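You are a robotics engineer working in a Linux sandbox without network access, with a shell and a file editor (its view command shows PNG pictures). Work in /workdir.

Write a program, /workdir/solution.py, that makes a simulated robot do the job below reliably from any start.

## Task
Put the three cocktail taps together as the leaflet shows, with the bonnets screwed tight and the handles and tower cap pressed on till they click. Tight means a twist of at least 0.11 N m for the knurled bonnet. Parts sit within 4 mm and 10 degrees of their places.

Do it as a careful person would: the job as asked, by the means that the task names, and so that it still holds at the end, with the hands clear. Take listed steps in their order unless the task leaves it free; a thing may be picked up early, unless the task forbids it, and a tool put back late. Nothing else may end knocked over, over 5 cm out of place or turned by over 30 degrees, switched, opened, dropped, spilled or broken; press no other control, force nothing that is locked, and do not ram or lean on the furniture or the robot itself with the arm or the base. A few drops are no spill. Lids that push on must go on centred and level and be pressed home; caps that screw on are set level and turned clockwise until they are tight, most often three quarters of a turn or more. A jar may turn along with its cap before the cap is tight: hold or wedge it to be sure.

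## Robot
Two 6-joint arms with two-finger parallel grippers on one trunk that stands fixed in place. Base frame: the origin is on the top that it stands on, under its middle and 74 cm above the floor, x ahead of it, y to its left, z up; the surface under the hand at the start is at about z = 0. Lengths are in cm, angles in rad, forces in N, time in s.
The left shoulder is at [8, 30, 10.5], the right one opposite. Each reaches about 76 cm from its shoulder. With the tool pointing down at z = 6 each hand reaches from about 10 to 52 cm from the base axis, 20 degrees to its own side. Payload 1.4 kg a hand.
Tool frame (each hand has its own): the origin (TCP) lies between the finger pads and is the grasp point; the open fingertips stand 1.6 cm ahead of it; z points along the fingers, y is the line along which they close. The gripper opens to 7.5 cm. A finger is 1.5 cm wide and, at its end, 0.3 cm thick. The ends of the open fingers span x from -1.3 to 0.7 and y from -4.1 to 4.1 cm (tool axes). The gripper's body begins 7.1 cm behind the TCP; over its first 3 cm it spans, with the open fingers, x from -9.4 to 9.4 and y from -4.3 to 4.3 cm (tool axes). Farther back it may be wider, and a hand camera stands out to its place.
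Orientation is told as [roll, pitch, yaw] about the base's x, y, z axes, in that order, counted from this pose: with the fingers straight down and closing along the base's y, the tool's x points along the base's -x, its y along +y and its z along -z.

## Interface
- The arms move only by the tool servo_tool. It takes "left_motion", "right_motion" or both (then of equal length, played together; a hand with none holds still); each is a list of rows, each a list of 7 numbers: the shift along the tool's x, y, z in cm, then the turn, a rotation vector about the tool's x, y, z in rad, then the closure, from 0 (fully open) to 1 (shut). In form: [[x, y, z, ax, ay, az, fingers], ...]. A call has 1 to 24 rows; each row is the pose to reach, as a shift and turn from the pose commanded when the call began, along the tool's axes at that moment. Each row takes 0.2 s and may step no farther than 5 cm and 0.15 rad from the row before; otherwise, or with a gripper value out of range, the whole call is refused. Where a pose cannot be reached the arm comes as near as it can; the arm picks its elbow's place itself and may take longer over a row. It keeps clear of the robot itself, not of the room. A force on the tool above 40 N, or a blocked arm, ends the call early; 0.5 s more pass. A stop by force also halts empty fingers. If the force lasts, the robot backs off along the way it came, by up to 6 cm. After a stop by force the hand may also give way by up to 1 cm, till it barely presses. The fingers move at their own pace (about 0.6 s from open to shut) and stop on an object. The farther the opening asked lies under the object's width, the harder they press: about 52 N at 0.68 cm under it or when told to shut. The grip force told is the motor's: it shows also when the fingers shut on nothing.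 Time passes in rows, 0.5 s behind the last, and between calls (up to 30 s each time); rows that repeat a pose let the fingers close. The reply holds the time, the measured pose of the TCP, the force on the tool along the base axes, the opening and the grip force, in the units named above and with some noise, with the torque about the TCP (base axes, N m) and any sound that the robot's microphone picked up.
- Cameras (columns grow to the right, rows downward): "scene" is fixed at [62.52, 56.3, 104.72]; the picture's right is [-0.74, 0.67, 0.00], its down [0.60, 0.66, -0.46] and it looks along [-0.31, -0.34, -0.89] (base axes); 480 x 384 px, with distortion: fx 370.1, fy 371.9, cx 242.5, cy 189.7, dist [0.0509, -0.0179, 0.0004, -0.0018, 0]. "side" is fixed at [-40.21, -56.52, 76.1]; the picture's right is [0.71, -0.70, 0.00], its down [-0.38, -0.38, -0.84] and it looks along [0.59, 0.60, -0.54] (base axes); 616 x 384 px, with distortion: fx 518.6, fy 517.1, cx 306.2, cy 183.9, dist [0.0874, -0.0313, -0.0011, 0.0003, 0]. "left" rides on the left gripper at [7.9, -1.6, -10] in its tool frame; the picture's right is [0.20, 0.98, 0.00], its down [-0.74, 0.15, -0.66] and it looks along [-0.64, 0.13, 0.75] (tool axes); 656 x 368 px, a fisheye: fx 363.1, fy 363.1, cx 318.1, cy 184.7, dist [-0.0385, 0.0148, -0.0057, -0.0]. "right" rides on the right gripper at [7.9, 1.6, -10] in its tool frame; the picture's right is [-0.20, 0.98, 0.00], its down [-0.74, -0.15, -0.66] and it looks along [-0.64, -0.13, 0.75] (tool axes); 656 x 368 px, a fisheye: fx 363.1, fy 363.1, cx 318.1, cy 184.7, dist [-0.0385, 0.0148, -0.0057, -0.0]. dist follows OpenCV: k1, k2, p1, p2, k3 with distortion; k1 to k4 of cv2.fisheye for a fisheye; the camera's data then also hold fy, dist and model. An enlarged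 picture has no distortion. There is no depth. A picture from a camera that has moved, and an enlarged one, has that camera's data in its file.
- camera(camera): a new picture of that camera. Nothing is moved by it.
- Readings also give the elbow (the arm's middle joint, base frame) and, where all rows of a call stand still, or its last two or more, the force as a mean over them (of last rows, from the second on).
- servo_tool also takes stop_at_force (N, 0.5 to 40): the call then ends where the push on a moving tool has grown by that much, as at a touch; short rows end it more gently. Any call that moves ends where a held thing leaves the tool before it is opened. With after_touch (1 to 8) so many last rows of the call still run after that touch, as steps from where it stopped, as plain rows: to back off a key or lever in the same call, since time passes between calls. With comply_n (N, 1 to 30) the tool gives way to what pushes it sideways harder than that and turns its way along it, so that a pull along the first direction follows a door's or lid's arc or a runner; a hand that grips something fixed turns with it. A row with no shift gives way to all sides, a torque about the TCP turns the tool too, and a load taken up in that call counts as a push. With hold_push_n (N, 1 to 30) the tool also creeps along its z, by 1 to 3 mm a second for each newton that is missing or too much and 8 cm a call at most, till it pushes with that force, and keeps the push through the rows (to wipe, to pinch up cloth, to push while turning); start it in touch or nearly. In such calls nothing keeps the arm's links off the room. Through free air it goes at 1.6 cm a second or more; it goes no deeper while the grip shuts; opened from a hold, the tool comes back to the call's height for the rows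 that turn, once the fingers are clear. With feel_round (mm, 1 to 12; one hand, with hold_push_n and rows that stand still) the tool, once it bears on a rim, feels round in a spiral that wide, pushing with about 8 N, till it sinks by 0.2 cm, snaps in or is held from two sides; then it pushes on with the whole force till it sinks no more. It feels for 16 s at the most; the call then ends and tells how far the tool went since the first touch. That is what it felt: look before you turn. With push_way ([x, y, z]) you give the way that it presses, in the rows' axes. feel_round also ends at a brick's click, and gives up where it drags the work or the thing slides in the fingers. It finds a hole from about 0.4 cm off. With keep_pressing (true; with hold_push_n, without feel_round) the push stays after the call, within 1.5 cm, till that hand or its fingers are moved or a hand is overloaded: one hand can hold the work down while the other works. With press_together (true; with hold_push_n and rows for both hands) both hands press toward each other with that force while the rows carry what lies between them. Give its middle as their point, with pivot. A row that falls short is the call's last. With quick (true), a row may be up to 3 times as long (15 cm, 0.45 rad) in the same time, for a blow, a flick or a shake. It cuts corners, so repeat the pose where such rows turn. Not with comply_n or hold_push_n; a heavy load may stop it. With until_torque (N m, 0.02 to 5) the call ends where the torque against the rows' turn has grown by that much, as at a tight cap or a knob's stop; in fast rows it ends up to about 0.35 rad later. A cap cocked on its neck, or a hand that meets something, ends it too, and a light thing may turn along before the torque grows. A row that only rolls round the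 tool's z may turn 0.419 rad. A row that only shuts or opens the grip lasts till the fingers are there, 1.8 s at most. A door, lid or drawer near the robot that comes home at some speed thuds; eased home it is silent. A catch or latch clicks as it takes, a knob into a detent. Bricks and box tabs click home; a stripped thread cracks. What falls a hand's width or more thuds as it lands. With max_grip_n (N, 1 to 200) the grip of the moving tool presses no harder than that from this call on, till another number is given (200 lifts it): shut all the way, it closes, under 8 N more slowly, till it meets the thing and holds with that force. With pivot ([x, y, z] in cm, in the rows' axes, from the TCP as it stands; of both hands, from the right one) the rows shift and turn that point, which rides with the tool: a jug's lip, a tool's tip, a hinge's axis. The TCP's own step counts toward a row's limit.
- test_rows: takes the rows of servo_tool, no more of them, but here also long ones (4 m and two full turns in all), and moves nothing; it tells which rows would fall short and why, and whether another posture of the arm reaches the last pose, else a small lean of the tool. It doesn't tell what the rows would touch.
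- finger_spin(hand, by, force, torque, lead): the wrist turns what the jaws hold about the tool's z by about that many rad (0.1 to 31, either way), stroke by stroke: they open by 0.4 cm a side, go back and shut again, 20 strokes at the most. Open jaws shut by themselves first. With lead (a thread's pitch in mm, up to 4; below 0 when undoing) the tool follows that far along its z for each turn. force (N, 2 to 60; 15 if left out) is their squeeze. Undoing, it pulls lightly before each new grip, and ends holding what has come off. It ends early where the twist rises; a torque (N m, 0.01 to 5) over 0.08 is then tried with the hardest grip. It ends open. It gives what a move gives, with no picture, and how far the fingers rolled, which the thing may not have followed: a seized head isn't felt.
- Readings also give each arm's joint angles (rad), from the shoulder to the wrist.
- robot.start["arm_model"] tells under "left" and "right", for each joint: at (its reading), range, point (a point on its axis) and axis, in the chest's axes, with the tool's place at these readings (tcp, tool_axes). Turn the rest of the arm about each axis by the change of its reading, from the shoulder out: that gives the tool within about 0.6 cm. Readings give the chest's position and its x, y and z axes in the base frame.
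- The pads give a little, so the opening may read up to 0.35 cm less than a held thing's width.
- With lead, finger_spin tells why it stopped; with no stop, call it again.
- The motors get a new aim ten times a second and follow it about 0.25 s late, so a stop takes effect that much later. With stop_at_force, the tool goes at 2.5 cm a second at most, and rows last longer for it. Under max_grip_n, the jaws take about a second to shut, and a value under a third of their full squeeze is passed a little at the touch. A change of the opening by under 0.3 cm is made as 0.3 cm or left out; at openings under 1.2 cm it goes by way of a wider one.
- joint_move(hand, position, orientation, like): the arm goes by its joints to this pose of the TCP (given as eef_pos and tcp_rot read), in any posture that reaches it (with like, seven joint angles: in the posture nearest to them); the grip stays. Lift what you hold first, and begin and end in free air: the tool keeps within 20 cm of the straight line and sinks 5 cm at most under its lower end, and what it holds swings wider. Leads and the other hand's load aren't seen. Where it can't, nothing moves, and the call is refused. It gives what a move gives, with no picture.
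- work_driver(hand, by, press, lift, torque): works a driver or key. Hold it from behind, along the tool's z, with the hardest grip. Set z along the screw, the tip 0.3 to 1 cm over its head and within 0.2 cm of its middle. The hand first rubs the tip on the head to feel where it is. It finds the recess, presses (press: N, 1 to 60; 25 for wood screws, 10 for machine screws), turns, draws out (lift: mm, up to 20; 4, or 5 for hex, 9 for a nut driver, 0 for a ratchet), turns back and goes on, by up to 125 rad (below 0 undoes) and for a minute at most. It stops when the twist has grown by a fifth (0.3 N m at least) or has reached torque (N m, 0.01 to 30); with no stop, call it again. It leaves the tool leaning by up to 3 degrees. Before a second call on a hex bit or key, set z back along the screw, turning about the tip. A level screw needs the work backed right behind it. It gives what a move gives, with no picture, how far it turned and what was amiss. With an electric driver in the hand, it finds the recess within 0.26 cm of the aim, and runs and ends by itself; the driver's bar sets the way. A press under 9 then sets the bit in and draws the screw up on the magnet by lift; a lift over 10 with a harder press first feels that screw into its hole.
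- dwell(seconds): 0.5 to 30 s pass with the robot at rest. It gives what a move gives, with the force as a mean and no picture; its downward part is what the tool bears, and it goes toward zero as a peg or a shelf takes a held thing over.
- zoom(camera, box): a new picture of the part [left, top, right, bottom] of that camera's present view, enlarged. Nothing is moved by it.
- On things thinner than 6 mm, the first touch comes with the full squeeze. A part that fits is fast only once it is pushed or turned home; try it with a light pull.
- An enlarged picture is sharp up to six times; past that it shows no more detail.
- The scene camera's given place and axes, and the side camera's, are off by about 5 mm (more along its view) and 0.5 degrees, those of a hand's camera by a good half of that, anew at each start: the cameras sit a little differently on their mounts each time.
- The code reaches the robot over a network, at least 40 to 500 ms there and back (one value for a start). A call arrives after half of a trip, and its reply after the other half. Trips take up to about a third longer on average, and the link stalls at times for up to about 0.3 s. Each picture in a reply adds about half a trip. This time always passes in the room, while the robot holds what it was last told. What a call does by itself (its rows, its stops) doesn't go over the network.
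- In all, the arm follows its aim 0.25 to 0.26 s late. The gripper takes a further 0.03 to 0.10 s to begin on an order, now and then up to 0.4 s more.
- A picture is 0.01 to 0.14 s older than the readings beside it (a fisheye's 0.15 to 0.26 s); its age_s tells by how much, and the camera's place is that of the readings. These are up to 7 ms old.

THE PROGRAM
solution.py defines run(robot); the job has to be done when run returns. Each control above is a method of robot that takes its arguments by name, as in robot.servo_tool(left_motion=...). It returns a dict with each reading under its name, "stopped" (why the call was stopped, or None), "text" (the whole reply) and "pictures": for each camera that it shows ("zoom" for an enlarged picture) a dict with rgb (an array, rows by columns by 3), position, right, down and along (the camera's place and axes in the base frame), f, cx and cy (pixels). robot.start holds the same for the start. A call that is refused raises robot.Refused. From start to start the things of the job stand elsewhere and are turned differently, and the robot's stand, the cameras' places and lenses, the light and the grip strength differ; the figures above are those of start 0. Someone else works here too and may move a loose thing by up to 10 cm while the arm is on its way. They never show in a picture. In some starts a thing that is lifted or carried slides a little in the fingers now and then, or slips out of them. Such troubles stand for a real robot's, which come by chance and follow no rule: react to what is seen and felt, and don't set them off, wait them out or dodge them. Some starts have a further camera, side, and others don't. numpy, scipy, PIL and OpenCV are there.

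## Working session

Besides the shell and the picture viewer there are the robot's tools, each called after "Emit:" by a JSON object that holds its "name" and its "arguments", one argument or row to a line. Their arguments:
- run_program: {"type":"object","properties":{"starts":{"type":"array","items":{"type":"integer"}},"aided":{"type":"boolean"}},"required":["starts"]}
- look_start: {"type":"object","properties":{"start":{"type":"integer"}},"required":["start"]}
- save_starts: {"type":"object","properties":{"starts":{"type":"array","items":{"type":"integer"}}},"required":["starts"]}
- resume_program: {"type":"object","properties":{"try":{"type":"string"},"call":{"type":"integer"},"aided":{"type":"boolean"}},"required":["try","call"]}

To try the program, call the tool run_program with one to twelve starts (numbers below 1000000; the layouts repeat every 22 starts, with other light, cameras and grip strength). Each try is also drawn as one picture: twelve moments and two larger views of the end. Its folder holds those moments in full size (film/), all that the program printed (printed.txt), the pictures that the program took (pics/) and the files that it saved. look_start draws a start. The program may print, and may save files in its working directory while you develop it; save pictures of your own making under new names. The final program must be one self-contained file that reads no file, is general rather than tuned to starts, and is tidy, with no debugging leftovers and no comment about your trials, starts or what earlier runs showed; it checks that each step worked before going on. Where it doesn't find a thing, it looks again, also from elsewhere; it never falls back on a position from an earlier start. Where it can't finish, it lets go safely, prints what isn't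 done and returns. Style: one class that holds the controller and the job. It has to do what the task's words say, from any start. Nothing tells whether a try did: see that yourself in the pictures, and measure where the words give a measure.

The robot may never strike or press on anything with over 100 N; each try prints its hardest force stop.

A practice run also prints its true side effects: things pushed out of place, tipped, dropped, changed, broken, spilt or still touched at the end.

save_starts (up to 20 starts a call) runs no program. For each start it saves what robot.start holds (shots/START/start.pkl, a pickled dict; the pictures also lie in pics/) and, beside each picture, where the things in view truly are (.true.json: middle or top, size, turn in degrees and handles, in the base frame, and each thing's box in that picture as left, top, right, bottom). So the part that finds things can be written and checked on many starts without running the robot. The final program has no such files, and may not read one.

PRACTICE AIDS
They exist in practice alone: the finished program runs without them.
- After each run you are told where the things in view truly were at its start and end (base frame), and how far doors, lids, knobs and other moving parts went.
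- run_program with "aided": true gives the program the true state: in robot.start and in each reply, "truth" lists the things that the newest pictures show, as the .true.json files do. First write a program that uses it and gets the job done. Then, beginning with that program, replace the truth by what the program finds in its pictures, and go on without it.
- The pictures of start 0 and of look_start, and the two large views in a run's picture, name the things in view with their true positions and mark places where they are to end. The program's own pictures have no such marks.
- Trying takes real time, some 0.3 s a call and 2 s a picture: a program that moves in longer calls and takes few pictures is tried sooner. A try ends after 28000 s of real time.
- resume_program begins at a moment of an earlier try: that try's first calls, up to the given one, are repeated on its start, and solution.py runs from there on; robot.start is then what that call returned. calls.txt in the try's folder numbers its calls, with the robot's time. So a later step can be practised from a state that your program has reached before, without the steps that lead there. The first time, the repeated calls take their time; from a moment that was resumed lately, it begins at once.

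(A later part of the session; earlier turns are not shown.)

```bash
cd /workdir; ls; wc -l src/* devrun.py x6.py solution.py; cat params.json; cat x6.py
```

```text
build.py
chk1.py
dev.py
devrun.py
ed.py
f1.py
f2.py
f3.py
f4.py
f5.py
g1.py
g2.py
insp.py
kin.py
lib0.py
mk.sh
old
params.json
pics
refine.py
runs
shots
show.py
solution.py
sp.py
src
start0
study.py
study2.py
sv.py
sv_leaflet,rack_19.pkl
sv_tray,grate,cap,bonnet,bush_20.pkl
svs.py
t1.pkl
t1.py
t2.pkl
t2.py
t3.py
t3_3.pkl
t3_6.pkl
tile.py
tower.py
towers.pkl
view
vis.py
x1.py
x2.py
x3.py
x4.py
x5.py
x6.py
   191 src/a_geom.py
   289 src/b_vision.py
   162 src/c_shapes.py
   207 src/d_motion.py
   132 src/e_look.py
   133 src/e_more.py
   290 src/f_work.py
    54 src/g_job.py
    97 devrun.py
     6 x6.py
  1563 solution.py
  3124 total
{"t0x": 0.5417, "t0z": 1.5317999999999998, "b0x": -0.633, "b0z": 1.4764, "a0x": 0.5823999999999999, "a0y": 0.2748, "a0z": 1.6021999999999998, "a1x": 0.5969, "a1y": 0.7706, "a1z": -1.1898, "a2x": 0.6053, "a2y": 2.0352, "a2z": -4.2201, "b1x": -1.2809, "b1y": -0.0145, "b1z": 0.6727000000000001, "b2x": -4.2947, "b2y": 0.1674, "b2z": -2.7293000000000003, "sp": 7.8, "fx": -10.027, "fz": 19.4, "fro": 0.999, "fri": 0.667, "sx": -4.795, "sz": 19.999, "sw": 0.685, "sl": 1.381, "hw": 0.272, "hl": 0.916, "colz": 19.965, "cr": 2.577, "cri": 2.218, "bx0": -6.561, "bx1": -3.041, "by": 10.753, "bz0": 14.701, "bz1": 18.513, "br": 0.414, "px0": -17.2755, "px1": 3.7035, "py": 13.5372, "pz": 0.372, "wx0": -4.7223, "wx1": 2.1508, "wy": 11.5453, "wz": 0.6, "wr": 0.48, "fr": 3.4433, "footz": 1.0556, "az": 16.4, "ar": 1.1, "seatx": -12.1, "seata": 4.68, "seatb": 12.1867, "seatz": 1.2237, "sp0x": -12.6455, "sp1x": -13.0275, "sp0r": 0.507, "sp1r": 0.4601, "dr": 2.4938, "dt": 0.3093, "dz": 4.0188, "tabw":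 0.88, "tabt": 0.2, "tabb": 0.8, "tabz": 0, "rx0": 7.5, "rx1": 7.5, "ry": 10.5, "rx2": 7.5, "rx3": 7.5, "ry2": 10.5, "holdz": 2.7, "traya": 4.5, "trayb": 12, "trayc": 4.249, "trayd": 11.7839, "trayz": 0.1389, "ga": 4.05, "gb": 11.5, "gh": 1.5, "gta": 1.18, "gtb": 0.52, "gtz": 3.17, "gty": 11.0, "c0r": 2.2231, "c0z": 0.8469, "c1r": 2.7, "c1z": 1.9551, "c2r": 1.7979, "c2z": 2.5909, "c3z": 2.9, "l0r": 0.55, "l1r": 0.6549, "l1z": 0.1, "l2z": 1.1886, "l2r": 0.4032, "l3z": 1.5549, "l4z": 4.4844, "l3r": 0.2769, "ur": 0.95, "uz": 0.94, "ur2": 0.89, "uz0": 0.06, "uh": 0.5, "nr": 1.45, "nz": 1.7136, "nr2": 1.106, "nz0": 0.05, "nh": 0.4676, "h0r": 0.8549, "h0z": 1.7273, "h1r": 0.7077, "h2r": 1.0058, "h2z": 4, "h3r": 1.1773, "h3z": 5.0971, "h4r": 1.1892, "h4z": 7.3394, "h5r": 0.8545, "pz0": 0, "pr": 0.2599, "uH": 1.0, "gs": 10.57, "gw": 0.28}def experiment(d):
    if not STATE: d.get_ready(); d.checkpoint('ready')
    for step in STEPS:
        step=[(k,g) for k,g in step if not any(t.done and t.kind==k and norm(t.pose[:3,3]-g[:3,3])<2 for t in d.things)]
        for kind,goal in (d.best_order(step) if len(step)>1 else step):
            d.say('STEP',kind,goal[:3,3]); d.mount(kind,goal); d.checkpoint('done '+kind)
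```

```bash
cd /workdir; cat src/a_geom.py src/b_vision.py
```

```text
"""Assembles three cocktail taps on their tower, in the order of the leaflet.

Lengths are in cm, angles in rad unless a name says otherwise. Poses are 4 x 4 matrices.
The world frame stands on the table under the tower's column: x to the tower's back,
y to its left, z up. Things are found by fitting the edges of their shapes to pictures.
"""
from itertools import permutations, product
from types import SimpleNamespace as Record

import cv2
import numpy as np
from numpy.linalg import inv, norm
from scipy.optimize import least_squares
from scipy.spatial import ConvexHull
from scipy.spatial.distance import cdist
from scipy.spatial.transform import Rotation

X, Y, Z = np.eye(3)
DEG = np.pi / 180


# ---------------------------------------------------------------- poses

def shift(x=0.0, y=0.0, z=0.0):
    M = np.eye(4)
    M[:3, 3] = x, y, z
    return M


def turn(axis, angle):
    """Turn about coordinate axis 0, 1 or 2; the angle may be an array."""
    angle = np.asarray(angle, float)
    M = np.broadcast_to(np.eye(4), angle.shape + (4, 4)).copy()
    i, j = (axis + 1) % 3, (axis + 2) % 3
    M[..., i, i] = M[..., j, j] = np.cos(angle)
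    M[..., j, i] = np.sin(angle)
    M[..., i, j] = -np.sin(angle)
    return M


def twist(v):
    """Pose of a shift and a rotation vector."""
    M = shift(*v[:3])
    M[:3, :3] = cv2.Rodrigues(np.array(v[3:], float))[0]
    return M


def untwist(M):
    return np.concatenate([M[..., :3, 3], Rotation.from_matrix(M[..., :3, :3]).as_rotvec()], -1)


def apply(M, points):
    return np.asarray(points, float) @ M[:3, :3].T + M[:3, 3]


def heading(M):
    return np.arctan2(M[1, 0], M[0, 0])


def levelled(M, z):
    """The upright pose at height z that is nearest to M."""
    return shift(M[0, 3], M[1, 3], z) @ turn(2, heading(M))


def pointing(tilt, yaw):
    """Tool axes that point down and lean forward by tilt, facing yaw (both in degrees)."""
    return turn(2, np.multiply(yaw, DEG)) @ turn(1, np.pi - np.multiply(tilt, DEG))


def line(A, B, step=0.5, angle=0.04):
    """Poses on the straight way from A to B, both included."""
    v = untwist(inv(A) @ B)
    n = max(1, int(np.ceil(max(norm(v[:3]) / step, norm(v[3:]) / angle))))
    return np.array([A @ twist(v * k / n) for k in range(n + 1)])


# ---------------------------------------------------------------- arm

SIDE = {"left": 1, "right": -1}
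SHOULDER, UPPER_ARM, FOREARM, WRIST, TOOL = (2.0, 0.0, 10.5), 26.40, 25.22, 7.39, (4.35, 0.0, 16.67)
LIMITS = np.array([[-2.0, -1.535, 0.1, -1.29, -1.53, -2.055], [2.0, 2.05, 2.81, 1.775, 1.53, 2.055]])
LEVERS = np.array([45.0, 45.0, 35.0, 25.0, 20.0, 14.0])     # how far each joint's turn moves the hand
# An arm's flaws: shift and turn of its foot, offsets of joints two to six, sag of joints two to five per N m.
USUAL_FLAWS = np.r_[[0.0] * 11, 0.06 * DEG, 0.12 * DEG, 0.4 * DEG, 0.5 * DEG]
FLAW_SPREAD = np.r_[1.5, 1.5, 0.8, 0.015, 0.015, 0.05, [0.04] * 5, 0.05 * DEG, 0.08 * DEG, 0.2 * DEG, 0.3 * DEG]


def chain(q):
    """Frames of the six joints and the tool, in the arm's own frame, for joint angles q."""
    q = np.asarray(q)
    links = (np.eye(4), shift(*SHOULDER), shift(z=UPPER_ARM), shift(z=FOREARM), shift(z=WRIST), np.eye(4))
    frames = [np.eye(4)]
    for i, (link, axis) in enumerate(zip(links, (2, 1, 1, 1, 0, 2))):
        frames.append(frames[-1] @ link @ turn(axis, q[..., i]))
    return frames[1:] + [frames[-1] @ shift(*TOOL)]


def solve_joints(M):
    """Joint angles for tool poses in the arm's own frame; NaN where they are too far."""
    R = M[..., :3, :3]
    wrist = M[..., :3, 3] - R @ TOOL
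    swing = np.arctan2(wrist[..., 1], wrist[..., 0])
    R = turn(2, -swing)[..., :3, :3] @ R
    pitch = np.arctan2(-R[..., 0, 2], -R[..., 2, 2]) + np.pi
    r = np.hypot(wrist[..., 0], wrist[..., 1]) - SHOULDER[0] - WRIST * np.sin(pitch)
    z = wrist[..., 2] - SHOULDER[2] - WRIST * np.cos(pitch)
    c = (r * r + z * z - UPPER_ARM ** 2 - FOREARM ** 2) / (2 * UPPER_ARM * FOREARM)
    elbow = np.arccos(np.where(np.abs(c) <= 1, c, np.nan))
    lift = np.arctan2(r, z) - np.arctan2(FOREARM * np.sin(elbow), UPPER_ARM + FOREARM * np.cos(elbow))
    return np.stack([swing, lift, elbow, pitch - lift - elbow, -np.arcsin(np.clip(R[..., 1, 2], -1, 1)),
                     np.arctan2(R[..., 1, 0], R[..., 1, 1])], -1)


def gravity_torques(q):
    """What the links' weight asks of joints two to five (N m)."""
    F = chain(q)
    at = [f[..., :3, 3] for f in F]
    masses = ((1, (at[1] + at[2]) / 2, 1.3), (2, (at[2] + at[3]) / 2, 1.0), (3, at[4], 0.4),
              (4, (F[6] @ [-3.5, 0, -12, 1])[..., :3], 1.05))
    return np.stack([sum((F[i][..., :3, axis] * np.cross(c - at[i], -0.098 * m * Z)).sum(-1)
                         for j, c, m in masses if j >= i)
                     for i, axis in ((1, 1), (2, 1), (3, 1), (4, 0))], -1)


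def read_pose(reply, hand):
    """The tool's pose as read, in the arm's own frame."""
    M = shift(*(np.array(reply[hand + "_eef_pos"]) - [6, 30 * SIDE[hand], 0]))
    M[:3, :3] = Rotation.from_euler("xyz", reply[hand + "_tcp_rot"]).as_matrix() @ np.diag([-1.0, 1.0, -1.0])
    return M


def hand_balls(hand, width):
    """Balls (x, y, z, radius) in the tool frame that make up the gripper."""
    finger = [(x, y, z, r) for xs, y, z, r in (
        ((0.3, -0.45), 0.15, 1.4, 0.2), ((0.2, -0.5, -1.2), 0.22, 0.6, 0.3), ((0.1, -1, -2.1), 0.35, -0.7, 0.42),
        ((-0.1, -1.7, -3.3), 0.75, -2.2, 0.7), ((-0.4, -2.3, -4.4), 1.25, -3.8, 1.0),
        ((-0.6, -3.2, -6, -8.5), 1.4, -5.5, 1.2)) for x in xs]
    s = -SIDE[hand]
    return np.array([(x, k * (y + width / 2), z, r) for k in (1, -1) for x, y, z, r in finger]
                    + [(x, y, -7.4, 1.65) for x in (-8.4, -6.5, -4.5, -2.6, -0.7) for y in (-2.9, 0, 2.9)]
                    + [(-4.35, 0, z, 3.1) for z in (-10.5, -13, -15.5, -18)]
                    + [(x, s * x / 5, -12, 0.9) for x in (-0.5, 1.5, 3.5, 5.5)] + [(8.35, s * 1.6, -10.9, 1.7)])


FINGER_BALLS = 36
LINK_BALLS = {1: [(0, 0, z, 4.0) for z in (16, 21, 26)],
              2: [(-2, 0, z, 4.5) for z in (4, 9, 14, 19)],
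              3: [(0, 0, 0, 3.6), (-4.5, 0, 2.5, 3.0), (-6.0, 0, WRIST, 3.4)]}


# ---------------------------------------------------------------- convex solids, as rows (normal, offset)

def block(lo, hi):
    return np.c_[np.vstack([np.eye(3), -np.eye(3)]), np.r_[hi, -np.array(lo)]]


def cone(r0, z0, r1, z1, n=12):
    t = np.arange(n) * 2 * np.pi / n
    slope = (r1 - r0) / (z1 - z0)
    sides = np.c_[np.cos(t), np.sin(t), np.tile([-slope, r0 * np.cos(np.pi / n) - slope * z0], (n, 1))]
    return np.vstack([sides / np.hypot(1, slope), [0, 0, 1, z1], [0, 0, -1, -z0]])


def moved(M, solids):
    return [np.c_[S[:, :3] @ M[:3, :3].T, S[:, 3] + S[:, :3] @ M[:3, :3].T @ M[:3, 3]] for S in solids]


def rod(a, b, r, n=10):
    d = np.subtract(b, a)
    M = shift(*a) @ turn(2, np.arctan2(d[1], d[0])) @ turn(1, np.arccos(d[2] / norm(d)))
    return moved(M, [cone(r, 0, r, norm(d), n)])[0]


def distance(points, solids):
    """How far each point is from the nearest solid, or a little less."""
    S = np.vstack(solids)
    first = np.cumsum([0] + [len(s) for s in solids[:-1]])
    return np.maximum.reduceat(points @ S[:, :3].T - S[:, 3], first, 1).min(1)


def hidden(points, eye, solids, slack=0.04):
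    """Which points lie behind a solid, seen from eye."""
    if not solids:
        return np.zeros(len(points), bool)
    S = np.vstack(solids)
    first = np.cumsum([0] + [len(s) for s in solids[:-1]])
    along = (eye - points) @ S[:, :3].T
    t = (S[:, 3] - slack - points @ S[:, :3].T) / np.where(np.abs(along) < 1e-9, 1e-9, along)
    enter = np.maximum.reduceat(np.where(along < -1e-9, t, 0), first, 1)
    leave = np.minimum.reduceat(np.where(along >= -1e-9, t, 1), first, 1)
    return (np.maximum(enter, 0) < np.minimum(leave, 1)).any(1)


# ---------------------------------------------------------------- shapes and their edges

def shape(solids=(), lines=(), rings=(), cones=(), paint=()):
    """lines: (a, b); rings: (middle, axis, r, the normals (outward, along) of the two faces that meet there);
    cones, seen by their outline: (a, b, ra, rb); paint: (colour, point)."""
    return Record(solids=list(solids), lines=list(lines), rings=list(rings), cones=list(cones), paint=list(paint))


def joined(*parts):
    """One shape of several (pose, shape)."""
    whole = shape()
    for M, s in parts:
        whole.solids += moved(M, s.solids)
        whole.lines += [apply(M, ends) for ends in s.lines]
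        whole.rings += [(apply(M, c), M[:3, :3] @ axis, *rest) for c, axis, *rest in s.rings]
        whole.cones += [(apply(M, a), apply(M, b), ra, rb) for a, b, ra, rb in s.cones]
        whole.paint += [(colour, apply(M, p)) for colour, p in s.paint]
    return whole


def lathe(profile, paint=()):
    """A shape turned about z. Its profile of (r, z) runs up the outside and in over the top."""
    profile = np.array(profile, float)
    normals = np.diff(profile, axis=0)[:, ::-1] * [1, -1]
    normals /= norm(normals, axis=1, keepdims=True)
    rising = [(a, b) for a, b in zip(profile, profile[1:]) if b[1] > a[1]]
    return shape(solids=[cone(*a, *b) for a, b in rising],
                 rings=[(Z * z, Z, r, (m, n)) for (r, z), m, n in zip(profile[1:], normals, normals[1:]) if m @ n < 0.87],
                 cones=[(Z * a[1], Z * b[1], a[0], b[0]) for a, b in rising], paint=paint)


def ring(middle, r):
    return middle, Z, r, ((0, 1), (0, 1))


def frame(x0, x1, y0, y1, z):
    corners = [(x0, y0, z), (x1, y0, z), (x1, y1, z), (x0, y1, z)]
    return list(zip(corners, corners[1:] + corners[:1]))


def rounded(lo, hi, r):
    """A block with rounded edges."""
    B = block(lo, hi)
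    bevels = [np.r_[B[i, :3] + B[j, :3], B[i, 3] + B[j, 3] - 0.6 * r] * 0.5 ** 0.5
              for i in range(6) for j in range(i) if i % 3 != j % 3]
    corners = list(product(*zip(np.add(lo, r), np.subtract(hi, r))))
    return shape(solids=[np.vstack([B] + bevels)],
                 cones=[(a, b, r, r) for a, b in product(corners, corners)
                        if a < b and np.not_equal(a, b).sum() == 1])


def edges(s, eye, step):
    """Points along the shape's edges and outlines as seen from eye, and their directions."""
    lines = np.reshape(s.lines, (-1, 2, 3))
    if s.cones:
        a, b, ra, rb = (np.array(v, float).reshape(len(v), -1) for v in zip(*s.cones))
        length = norm(b - a, axis=1, keepdims=True)
        d = (b - a) / length
        height = ((eye - a) * d).sum(1, keepdims=True)
        u = eye - a - height * d
        far = norm(u, axis=1, keepdims=True) + 1e-9
        c = (ra + (rb - ra) * height / length) / far
        for k in (1, -1):
            w = (c * u + k * np.sqrt(np.maximum(1 - c * c, 0)) * np.cross(d, u)) / far
            lines = np.vstack([lines, np.stack([a + ra * w, b + rb * w], 1)[np.abs(c[:, 0]) < 0.98]])

    def spread(lengths):
        n = np.maximum(np.round(lengths / step), 1).astype(int)
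        i = np.repeat(np.arange(len(n)), n)
        return i, ((np.arange(len(i)) - (np.cumsum(n) - n)[i] + 0.5) / n[i])[:, None]

    d = lines[:, 1] - lines[:, 0]
    i, t = spread(norm(d, axis=1))
    points, ways = lines[i, 0] + t * d[i], d[i]
    if s.rings:
        middle, axis, r, faces = (np.array(v, float) for v in zip(*s.rings))
        u = np.cross(axis, Y)
        u /= norm(u, axis=1, keepdims=True)
        i, t = spread(2 * np.pi * r)
        out = np.cos(2 * np.pi * t) * u[i] + np.sin(2 * np.pi * t) * np.cross(axis, u)[i]
        rim = middle[i] + r[i, None] * out
        facing = (faces[i] @ np.stack([out, axis[i]], 1) @ (eye - rim)[..., None]).max((1, 2)) > 0
        points, ways = np.vstack([points, rim[facing]]), np.vstack([ways, np.cross(axis[i], out)[facing]])
    return points, ways / norm(ways, axis=1, keepdims=True)


# ---------------------------------------------------------------- pictures

def make_view(picture):
    """A pinhole picture with the camera's pose in the base frame."""
    C = shift(*picture["position"])
    C[:3, :3] = Rotation.from_matrix(np.array([picture[k] for k in ("right", "down", "along")]).T).as_matrix()
    rgb = cv2.GaussianBlur(np.ascontiguousarray(picture["rgb"]).astype(np.float32), (0, 0), 0.6)
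    return Record(rgb=rgb, tone=np.sqrt(rgb + 4), f=picture["f"], middle=np.array([picture["cx"], picture["cy"]]),
                  size=np.array(rgb.shape[1::-1]), pose=C, screens=[], maps={})


def project(view, points):
    return view.middle + view.f * points[..., :2] / np.maximum(points[..., 2:], 1e-3)


def shows(view, points):
    """Which points of the world show in a view."""
    Q = apply(inv(view.pose), points)
    uv = project(view, Q)
    ok = (Q[:, 2] > 5) & ((uv > 0) & (uv < view.size)).all(1)
    ok[ok] = ~hidden(points[ok], view.pose[:3, 3], view.screens)
    return ok


def unscreened(view):
    return Record(**{**vars(view), "screens": []})


def outline(s, M, view, spacing, clip=True):
    """The shape's edge points that show in the view: in its own frame, in the camera's,
    in pixels, and their normals in the picture."""
    N = inv(view.pose) @ M
    eye = inv(N)[:3, 3]
    P, D = edges(s, eye, spacing * norm(eye) / view.f)
    Q = apply(N, P)
    uv = project(view, Q)
    ok = Q[:, 2] > 2
    if clip:
        ok &= ((uv > 3) & (uv < view.size - 4)).all(1)
    ok[ok] = ~hidden(P[ok], eye, s.solids + moved(inv(M), view.screens))
    tangent = project(view, Q[ok] + 0.01 * D[ok] @ N[:3, :3].T) - uv[ok]
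    tangent /= norm(tangent, axis=1, keepdims=True) + 1e-12
    return P[ok], Q[ok], uv[ok], tangent[:, ::-1] * [1, -1]


def edge_peaks(view, uv, normal, reach):
    """Offsets along the normals at which the picture has edges, and their weights."""
    k = np.arange(-reach - 1, reach + 1.01, 0.5)
    across = uv[:, None] + k[None, :, None] * normal[:, None]
    profile = 0
    for t in range(-2, 3):
        at = (across + t * (normal[:, ::-1] * [1, -1])[:, None]).astype(np.float32)
        profile = profile + cv2.remap(view.tone, at, None, cv2.INTER_LINEAR, borderMode=cv2.BORDER_REPLICATE) / 5
    slope = norm(profile[:, 2:] - profile[:, :-2], axis=2)
    a, b, c = slope[:, :-2], slope[:, 1:-1], slope[:, 2:]
    peak = (b > a) & (b >= c) & (b > 0.12)
    offset = k[2:-2] + 0.25 * (a - c) / np.where(peak, a - 2 * b + c, -1e9)
    return offset, np.where(peak, b * b / (b * b + 0.25), 0)


def fit(s, M, views, spread, widths=(6, 3, 1.5, 0.8), pivot=np.eye(4)):
    """Moves a shape from pose M till its edges lie on those of the pictures. spread tells how far
    it may shift and turn about the pivot. Gives the pose, the share of the edges that was
    found, and how firmly the pictures fix the pose (an information matrix)."""
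    prior = np.diag(np.square(2.0 / np.array(spread)))
    origin = inv(M @ pivot)
    for width in widths:
        rows = []
        for view in views:
            P, Q, uv, normal = outline(s, M, view, 5)
            if len(P):
                g = view.f / Q[:, 2:] * np.c_[normal, -(normal * Q[:, :2]).sum(1) / Q[:, 2]]
                g = g @ (inv(view.pose) @ M @ pivot)[:3, :3]
                rows.append((np.c_[g, np.cross(apply(inv(pivot), P), g)],
                             *edge_peaks(view, uv, normal, int(3 * width + 2))))
        if sum(len(r[0]) for r in rows) < 12:
            return Record(pose=M, match=0.0, info=np.zeros((6, 6)), count=0)
        J, offset, weight = (np.vstack(v) for v in zip(*rows))
        so_far, x = untwist(origin @ M @ pivot), np.zeros(6)
        for _ in range(8):
            near = weight * np.exp(-0.5 * ((offset - (J @ x)[:, None]) / width) ** 2)
            total = near.sum(1)
            found = total / (total + 0.15)
            info = J.T @ (J * found[:, None])
            x = np.linalg.solve(info + prior * width,
                                J.T @ ((near * offset).sum(1) / (total + 0.15)) - width * prior @ so_far)
        M = M @ pivot @ twist(x) @ inv(pivot)
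    return Record(pose=M, match=found.mean(), info=info / 4, count=len(found))


def edge_maps(view, radius):
    """For eight directions, how much more than usual an edge runs that way within radius of each pixel."""
    if "edges" not in view.maps:
        gx, gy = (cv2.Sobel(view.tone, -1, *d) / 8 for d in ((1, 0), (0, 1)))
        xx, xy, yy = (cv2.GaussianBlur(v.sum(2), (0, 0), 1) for v in (gx * gx, gx * gy, gy * gy))
        across = [xx * np.cos(a) ** 2 + xy * np.sin(2 * a) + yy * np.sin(a) ** 2 for a in np.arange(8) * np.pi / 8]
        view.maps["edges"] = [np.maximum(v - 4 * (xx + yy - v), 0) / (xx + yy + 0.12) for v in across]
    if radius not in view.maps:
        disc = cv2.getStructuringElement(cv2.MORPH_ELLIPSE, (2 * radius + 1,) * 2)
        maps = np.array([cv2.GaussianBlur(cv2.dilate(m, disc), (0, 0), 0.5 * radius + 0.3)
                         for m in view.maps["edges"]])
        usual = cv2.blur(maps.mean(0), (8 * radius + 9,) * 2)
        view.maps[radius] = np.pad(maps - usual, ((0, 0), (1, 1), (1, 1))).astype(np.float16)
    return view.maps[radius]


def colour_map(view, colour):
    """How much each pixel looks like the colour, from 0 to 1."""
    if "hues" not in view.maps:
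        rgb = view.rgb + 6
        light = rgb.sum(2)
        grey = np.median((rgb / light[..., None])[::4, ::4].reshape(-1, 3), 0)
        r, g, b = np.moveaxis(rgb / np.clip(grey, (0.32, 0.32, 0.26), (0.41, 0.345, 0.35)), 2, 0)
        small = cv2.resize(light / 3, None, fx=0.125, fy=0.125, interpolation=cv2.INTER_AREA)
        around = cv2.resize(cv2.medianBlur(small.clip(0, 255).astype(np.uint8), 41), light.shape[::-1]) + 1.0
        view.maps["hues"] = (r - b) / (r + b), (r - g) / (r + g), light / 3 / around
    if colour not in view.maps:
        warm, red, bright = view.maps["hues"]

        def rise(v, lo, hi):
            return np.clip((v - lo) / (hi - lo), 0, 1)

        view.maps[colour] = np.pad({
            "brass": lambda: rise(warm, 0.12, 0.3) * rise(red, 0.24, 0.16) * rise(red, -0.04, 0.02),
            "wood": lambda: rise(warm, 0.08, 0.18) * rise(red, 0.02, 0.07) * rise(red, 0.3, 0.22),
            "red": lambda: rise(red, 0.3, 0.4),
            "orange": lambda: rise(warm, 0.3, 0.45) * rise(red, 0.1, 0.16) * rise(red, 0.4, 0.32),
            "green": lambda: rise(red, -0.12, -0.22),
            "dark": lambda: rise(bright, 0.85, 0.6) * rise(warm, 0.25, 0.15),
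            "white": lambda: rise(bright, 1.15, 1.4) * rise(warm, 0.2, 0.1)}[colour](), 1)
    return view.maps[colour]


def pixels(view, points, offsets):
    """Rows and columns, in a map with a border, of camera points shifted by each of the offsets."""
    uv = project(view, points + (offsets @ view.pose[:3, :3])[:, None])
    uv = np.clip(uv + 1.5, 0, view.size + 1).astype(int)
    return uv[..., 1], uv[..., 0]


def painted(s, M, view, offsets=np.zeros((1, 3))):
    """How well the picture has the shape's colours at pose M shifted by each of the offsets."""
    if not s.paint:
        return np.zeros(len(offsets))
    colours, P = (np.array(v) for v in zip(*s.paint))
    N = inv(view.pose) @ M
    shown = ~hidden(P, inv(N)[:3, 3], s.solids + moved(inv(M), view.screens), 0.25)
    kinds = set(colours[shown])
    return sum((colour_map(view, c)[pixels(view, apply(N, P[shown & (colours == c)]), offsets)].mean(1)
                for c in kinds), np.zeros(len(offsets))) / max(len(kinds), 1)


def scores(s, M, views, offsets, step):
    """How well the shape fits the pictures at pose M shifted by each of the offsets, which lie step apart."""
    total = np.zeros(len(offsets))
    for view in views:
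        P, Q, _, normal = outline(s, M, view, 5, clip=False)
        if len(P) < 6:
            continue
        few = slice(None, None, 1 + len(P) // 200)
        radius = int(2 ** np.clip(np.round(np.log2(0.5 * step * view.f / norm(Q.mean(0)))), 0, 4))
        way = np.round(np.arctan2(normal[few, 1], normal[few, 0]) / (np.pi / 8)).astype(int) % 8
        total += edge_maps(view, radius)[(way, *pixels(view, Q[few], offsets))].mean(1, dtype=np.float32)
        total += 0.3 * painted(s, M, view, offsets)
    return total


def square(half, step):
    steps = np.arange(-round(half / step), round(half / step) + 1) * step
    return np.array([(x, y, 0.0) for x in steps for y in steps])


def search(s, poses, views, offsets, step, count=1, apart=3.0, allowed=None):
    """The best places of a shape, shifted from any of the poses by any of the offsets: (score, pose)."""
    table = np.array([scores(s, M, views, offsets, step) for M in poses])
    places = np.array([M[:3, 3] + offsets for M in poses])
    if allowed:
        table[~allowed(places.reshape(-1, 3)).reshape(table.shape)] = -9
    found = []
    while len(found) < count and table.max() > -9:
        i, j = np.unravel_index(table.argmax(), table.shape)
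        found.append((table[i, j], shift(*offsets[j]) @ poses[i]))
        table[norm(places - places[i, j], axis=2) < apart] = -9
    return found


def track(s, poses, view, reach, spread, pivot, level=False):
    """Fits a shape that lies within reach of one of the poses, shifted level or else across the view."""
    ray = (poses[0] @ pivot)[:3, 3] - view.pose[:3, 3]
    scale = view.f / norm(ray)
    step = max(reach / 14, 3 / scale)
    offsets = square(reach, step)
    if not level:
        across = np.cross(ray, view.pose[:3, 0])
        offsets = offsets[:, :2] @ [v / norm(v) for v in (across, np.cross(ray, across))]
    starts = [M for _, M in search(s, poses, [view], offsets, step, 3, 2.5 * step)]
    widths = np.geomspace(0.9 * step * scale, 0.9, 6)
    seen = max((fit(s, M, [view], spread, widths, pivot) for M in starts), key=lambda seen: seen.match)
    seen.paint = painted(s, seen.pose, view)[0]
    seen.share = seen.count / max(len(outline(s, seen.pose, unscreened(view), 5, clip=False)[0]), 1)
    return seen
```

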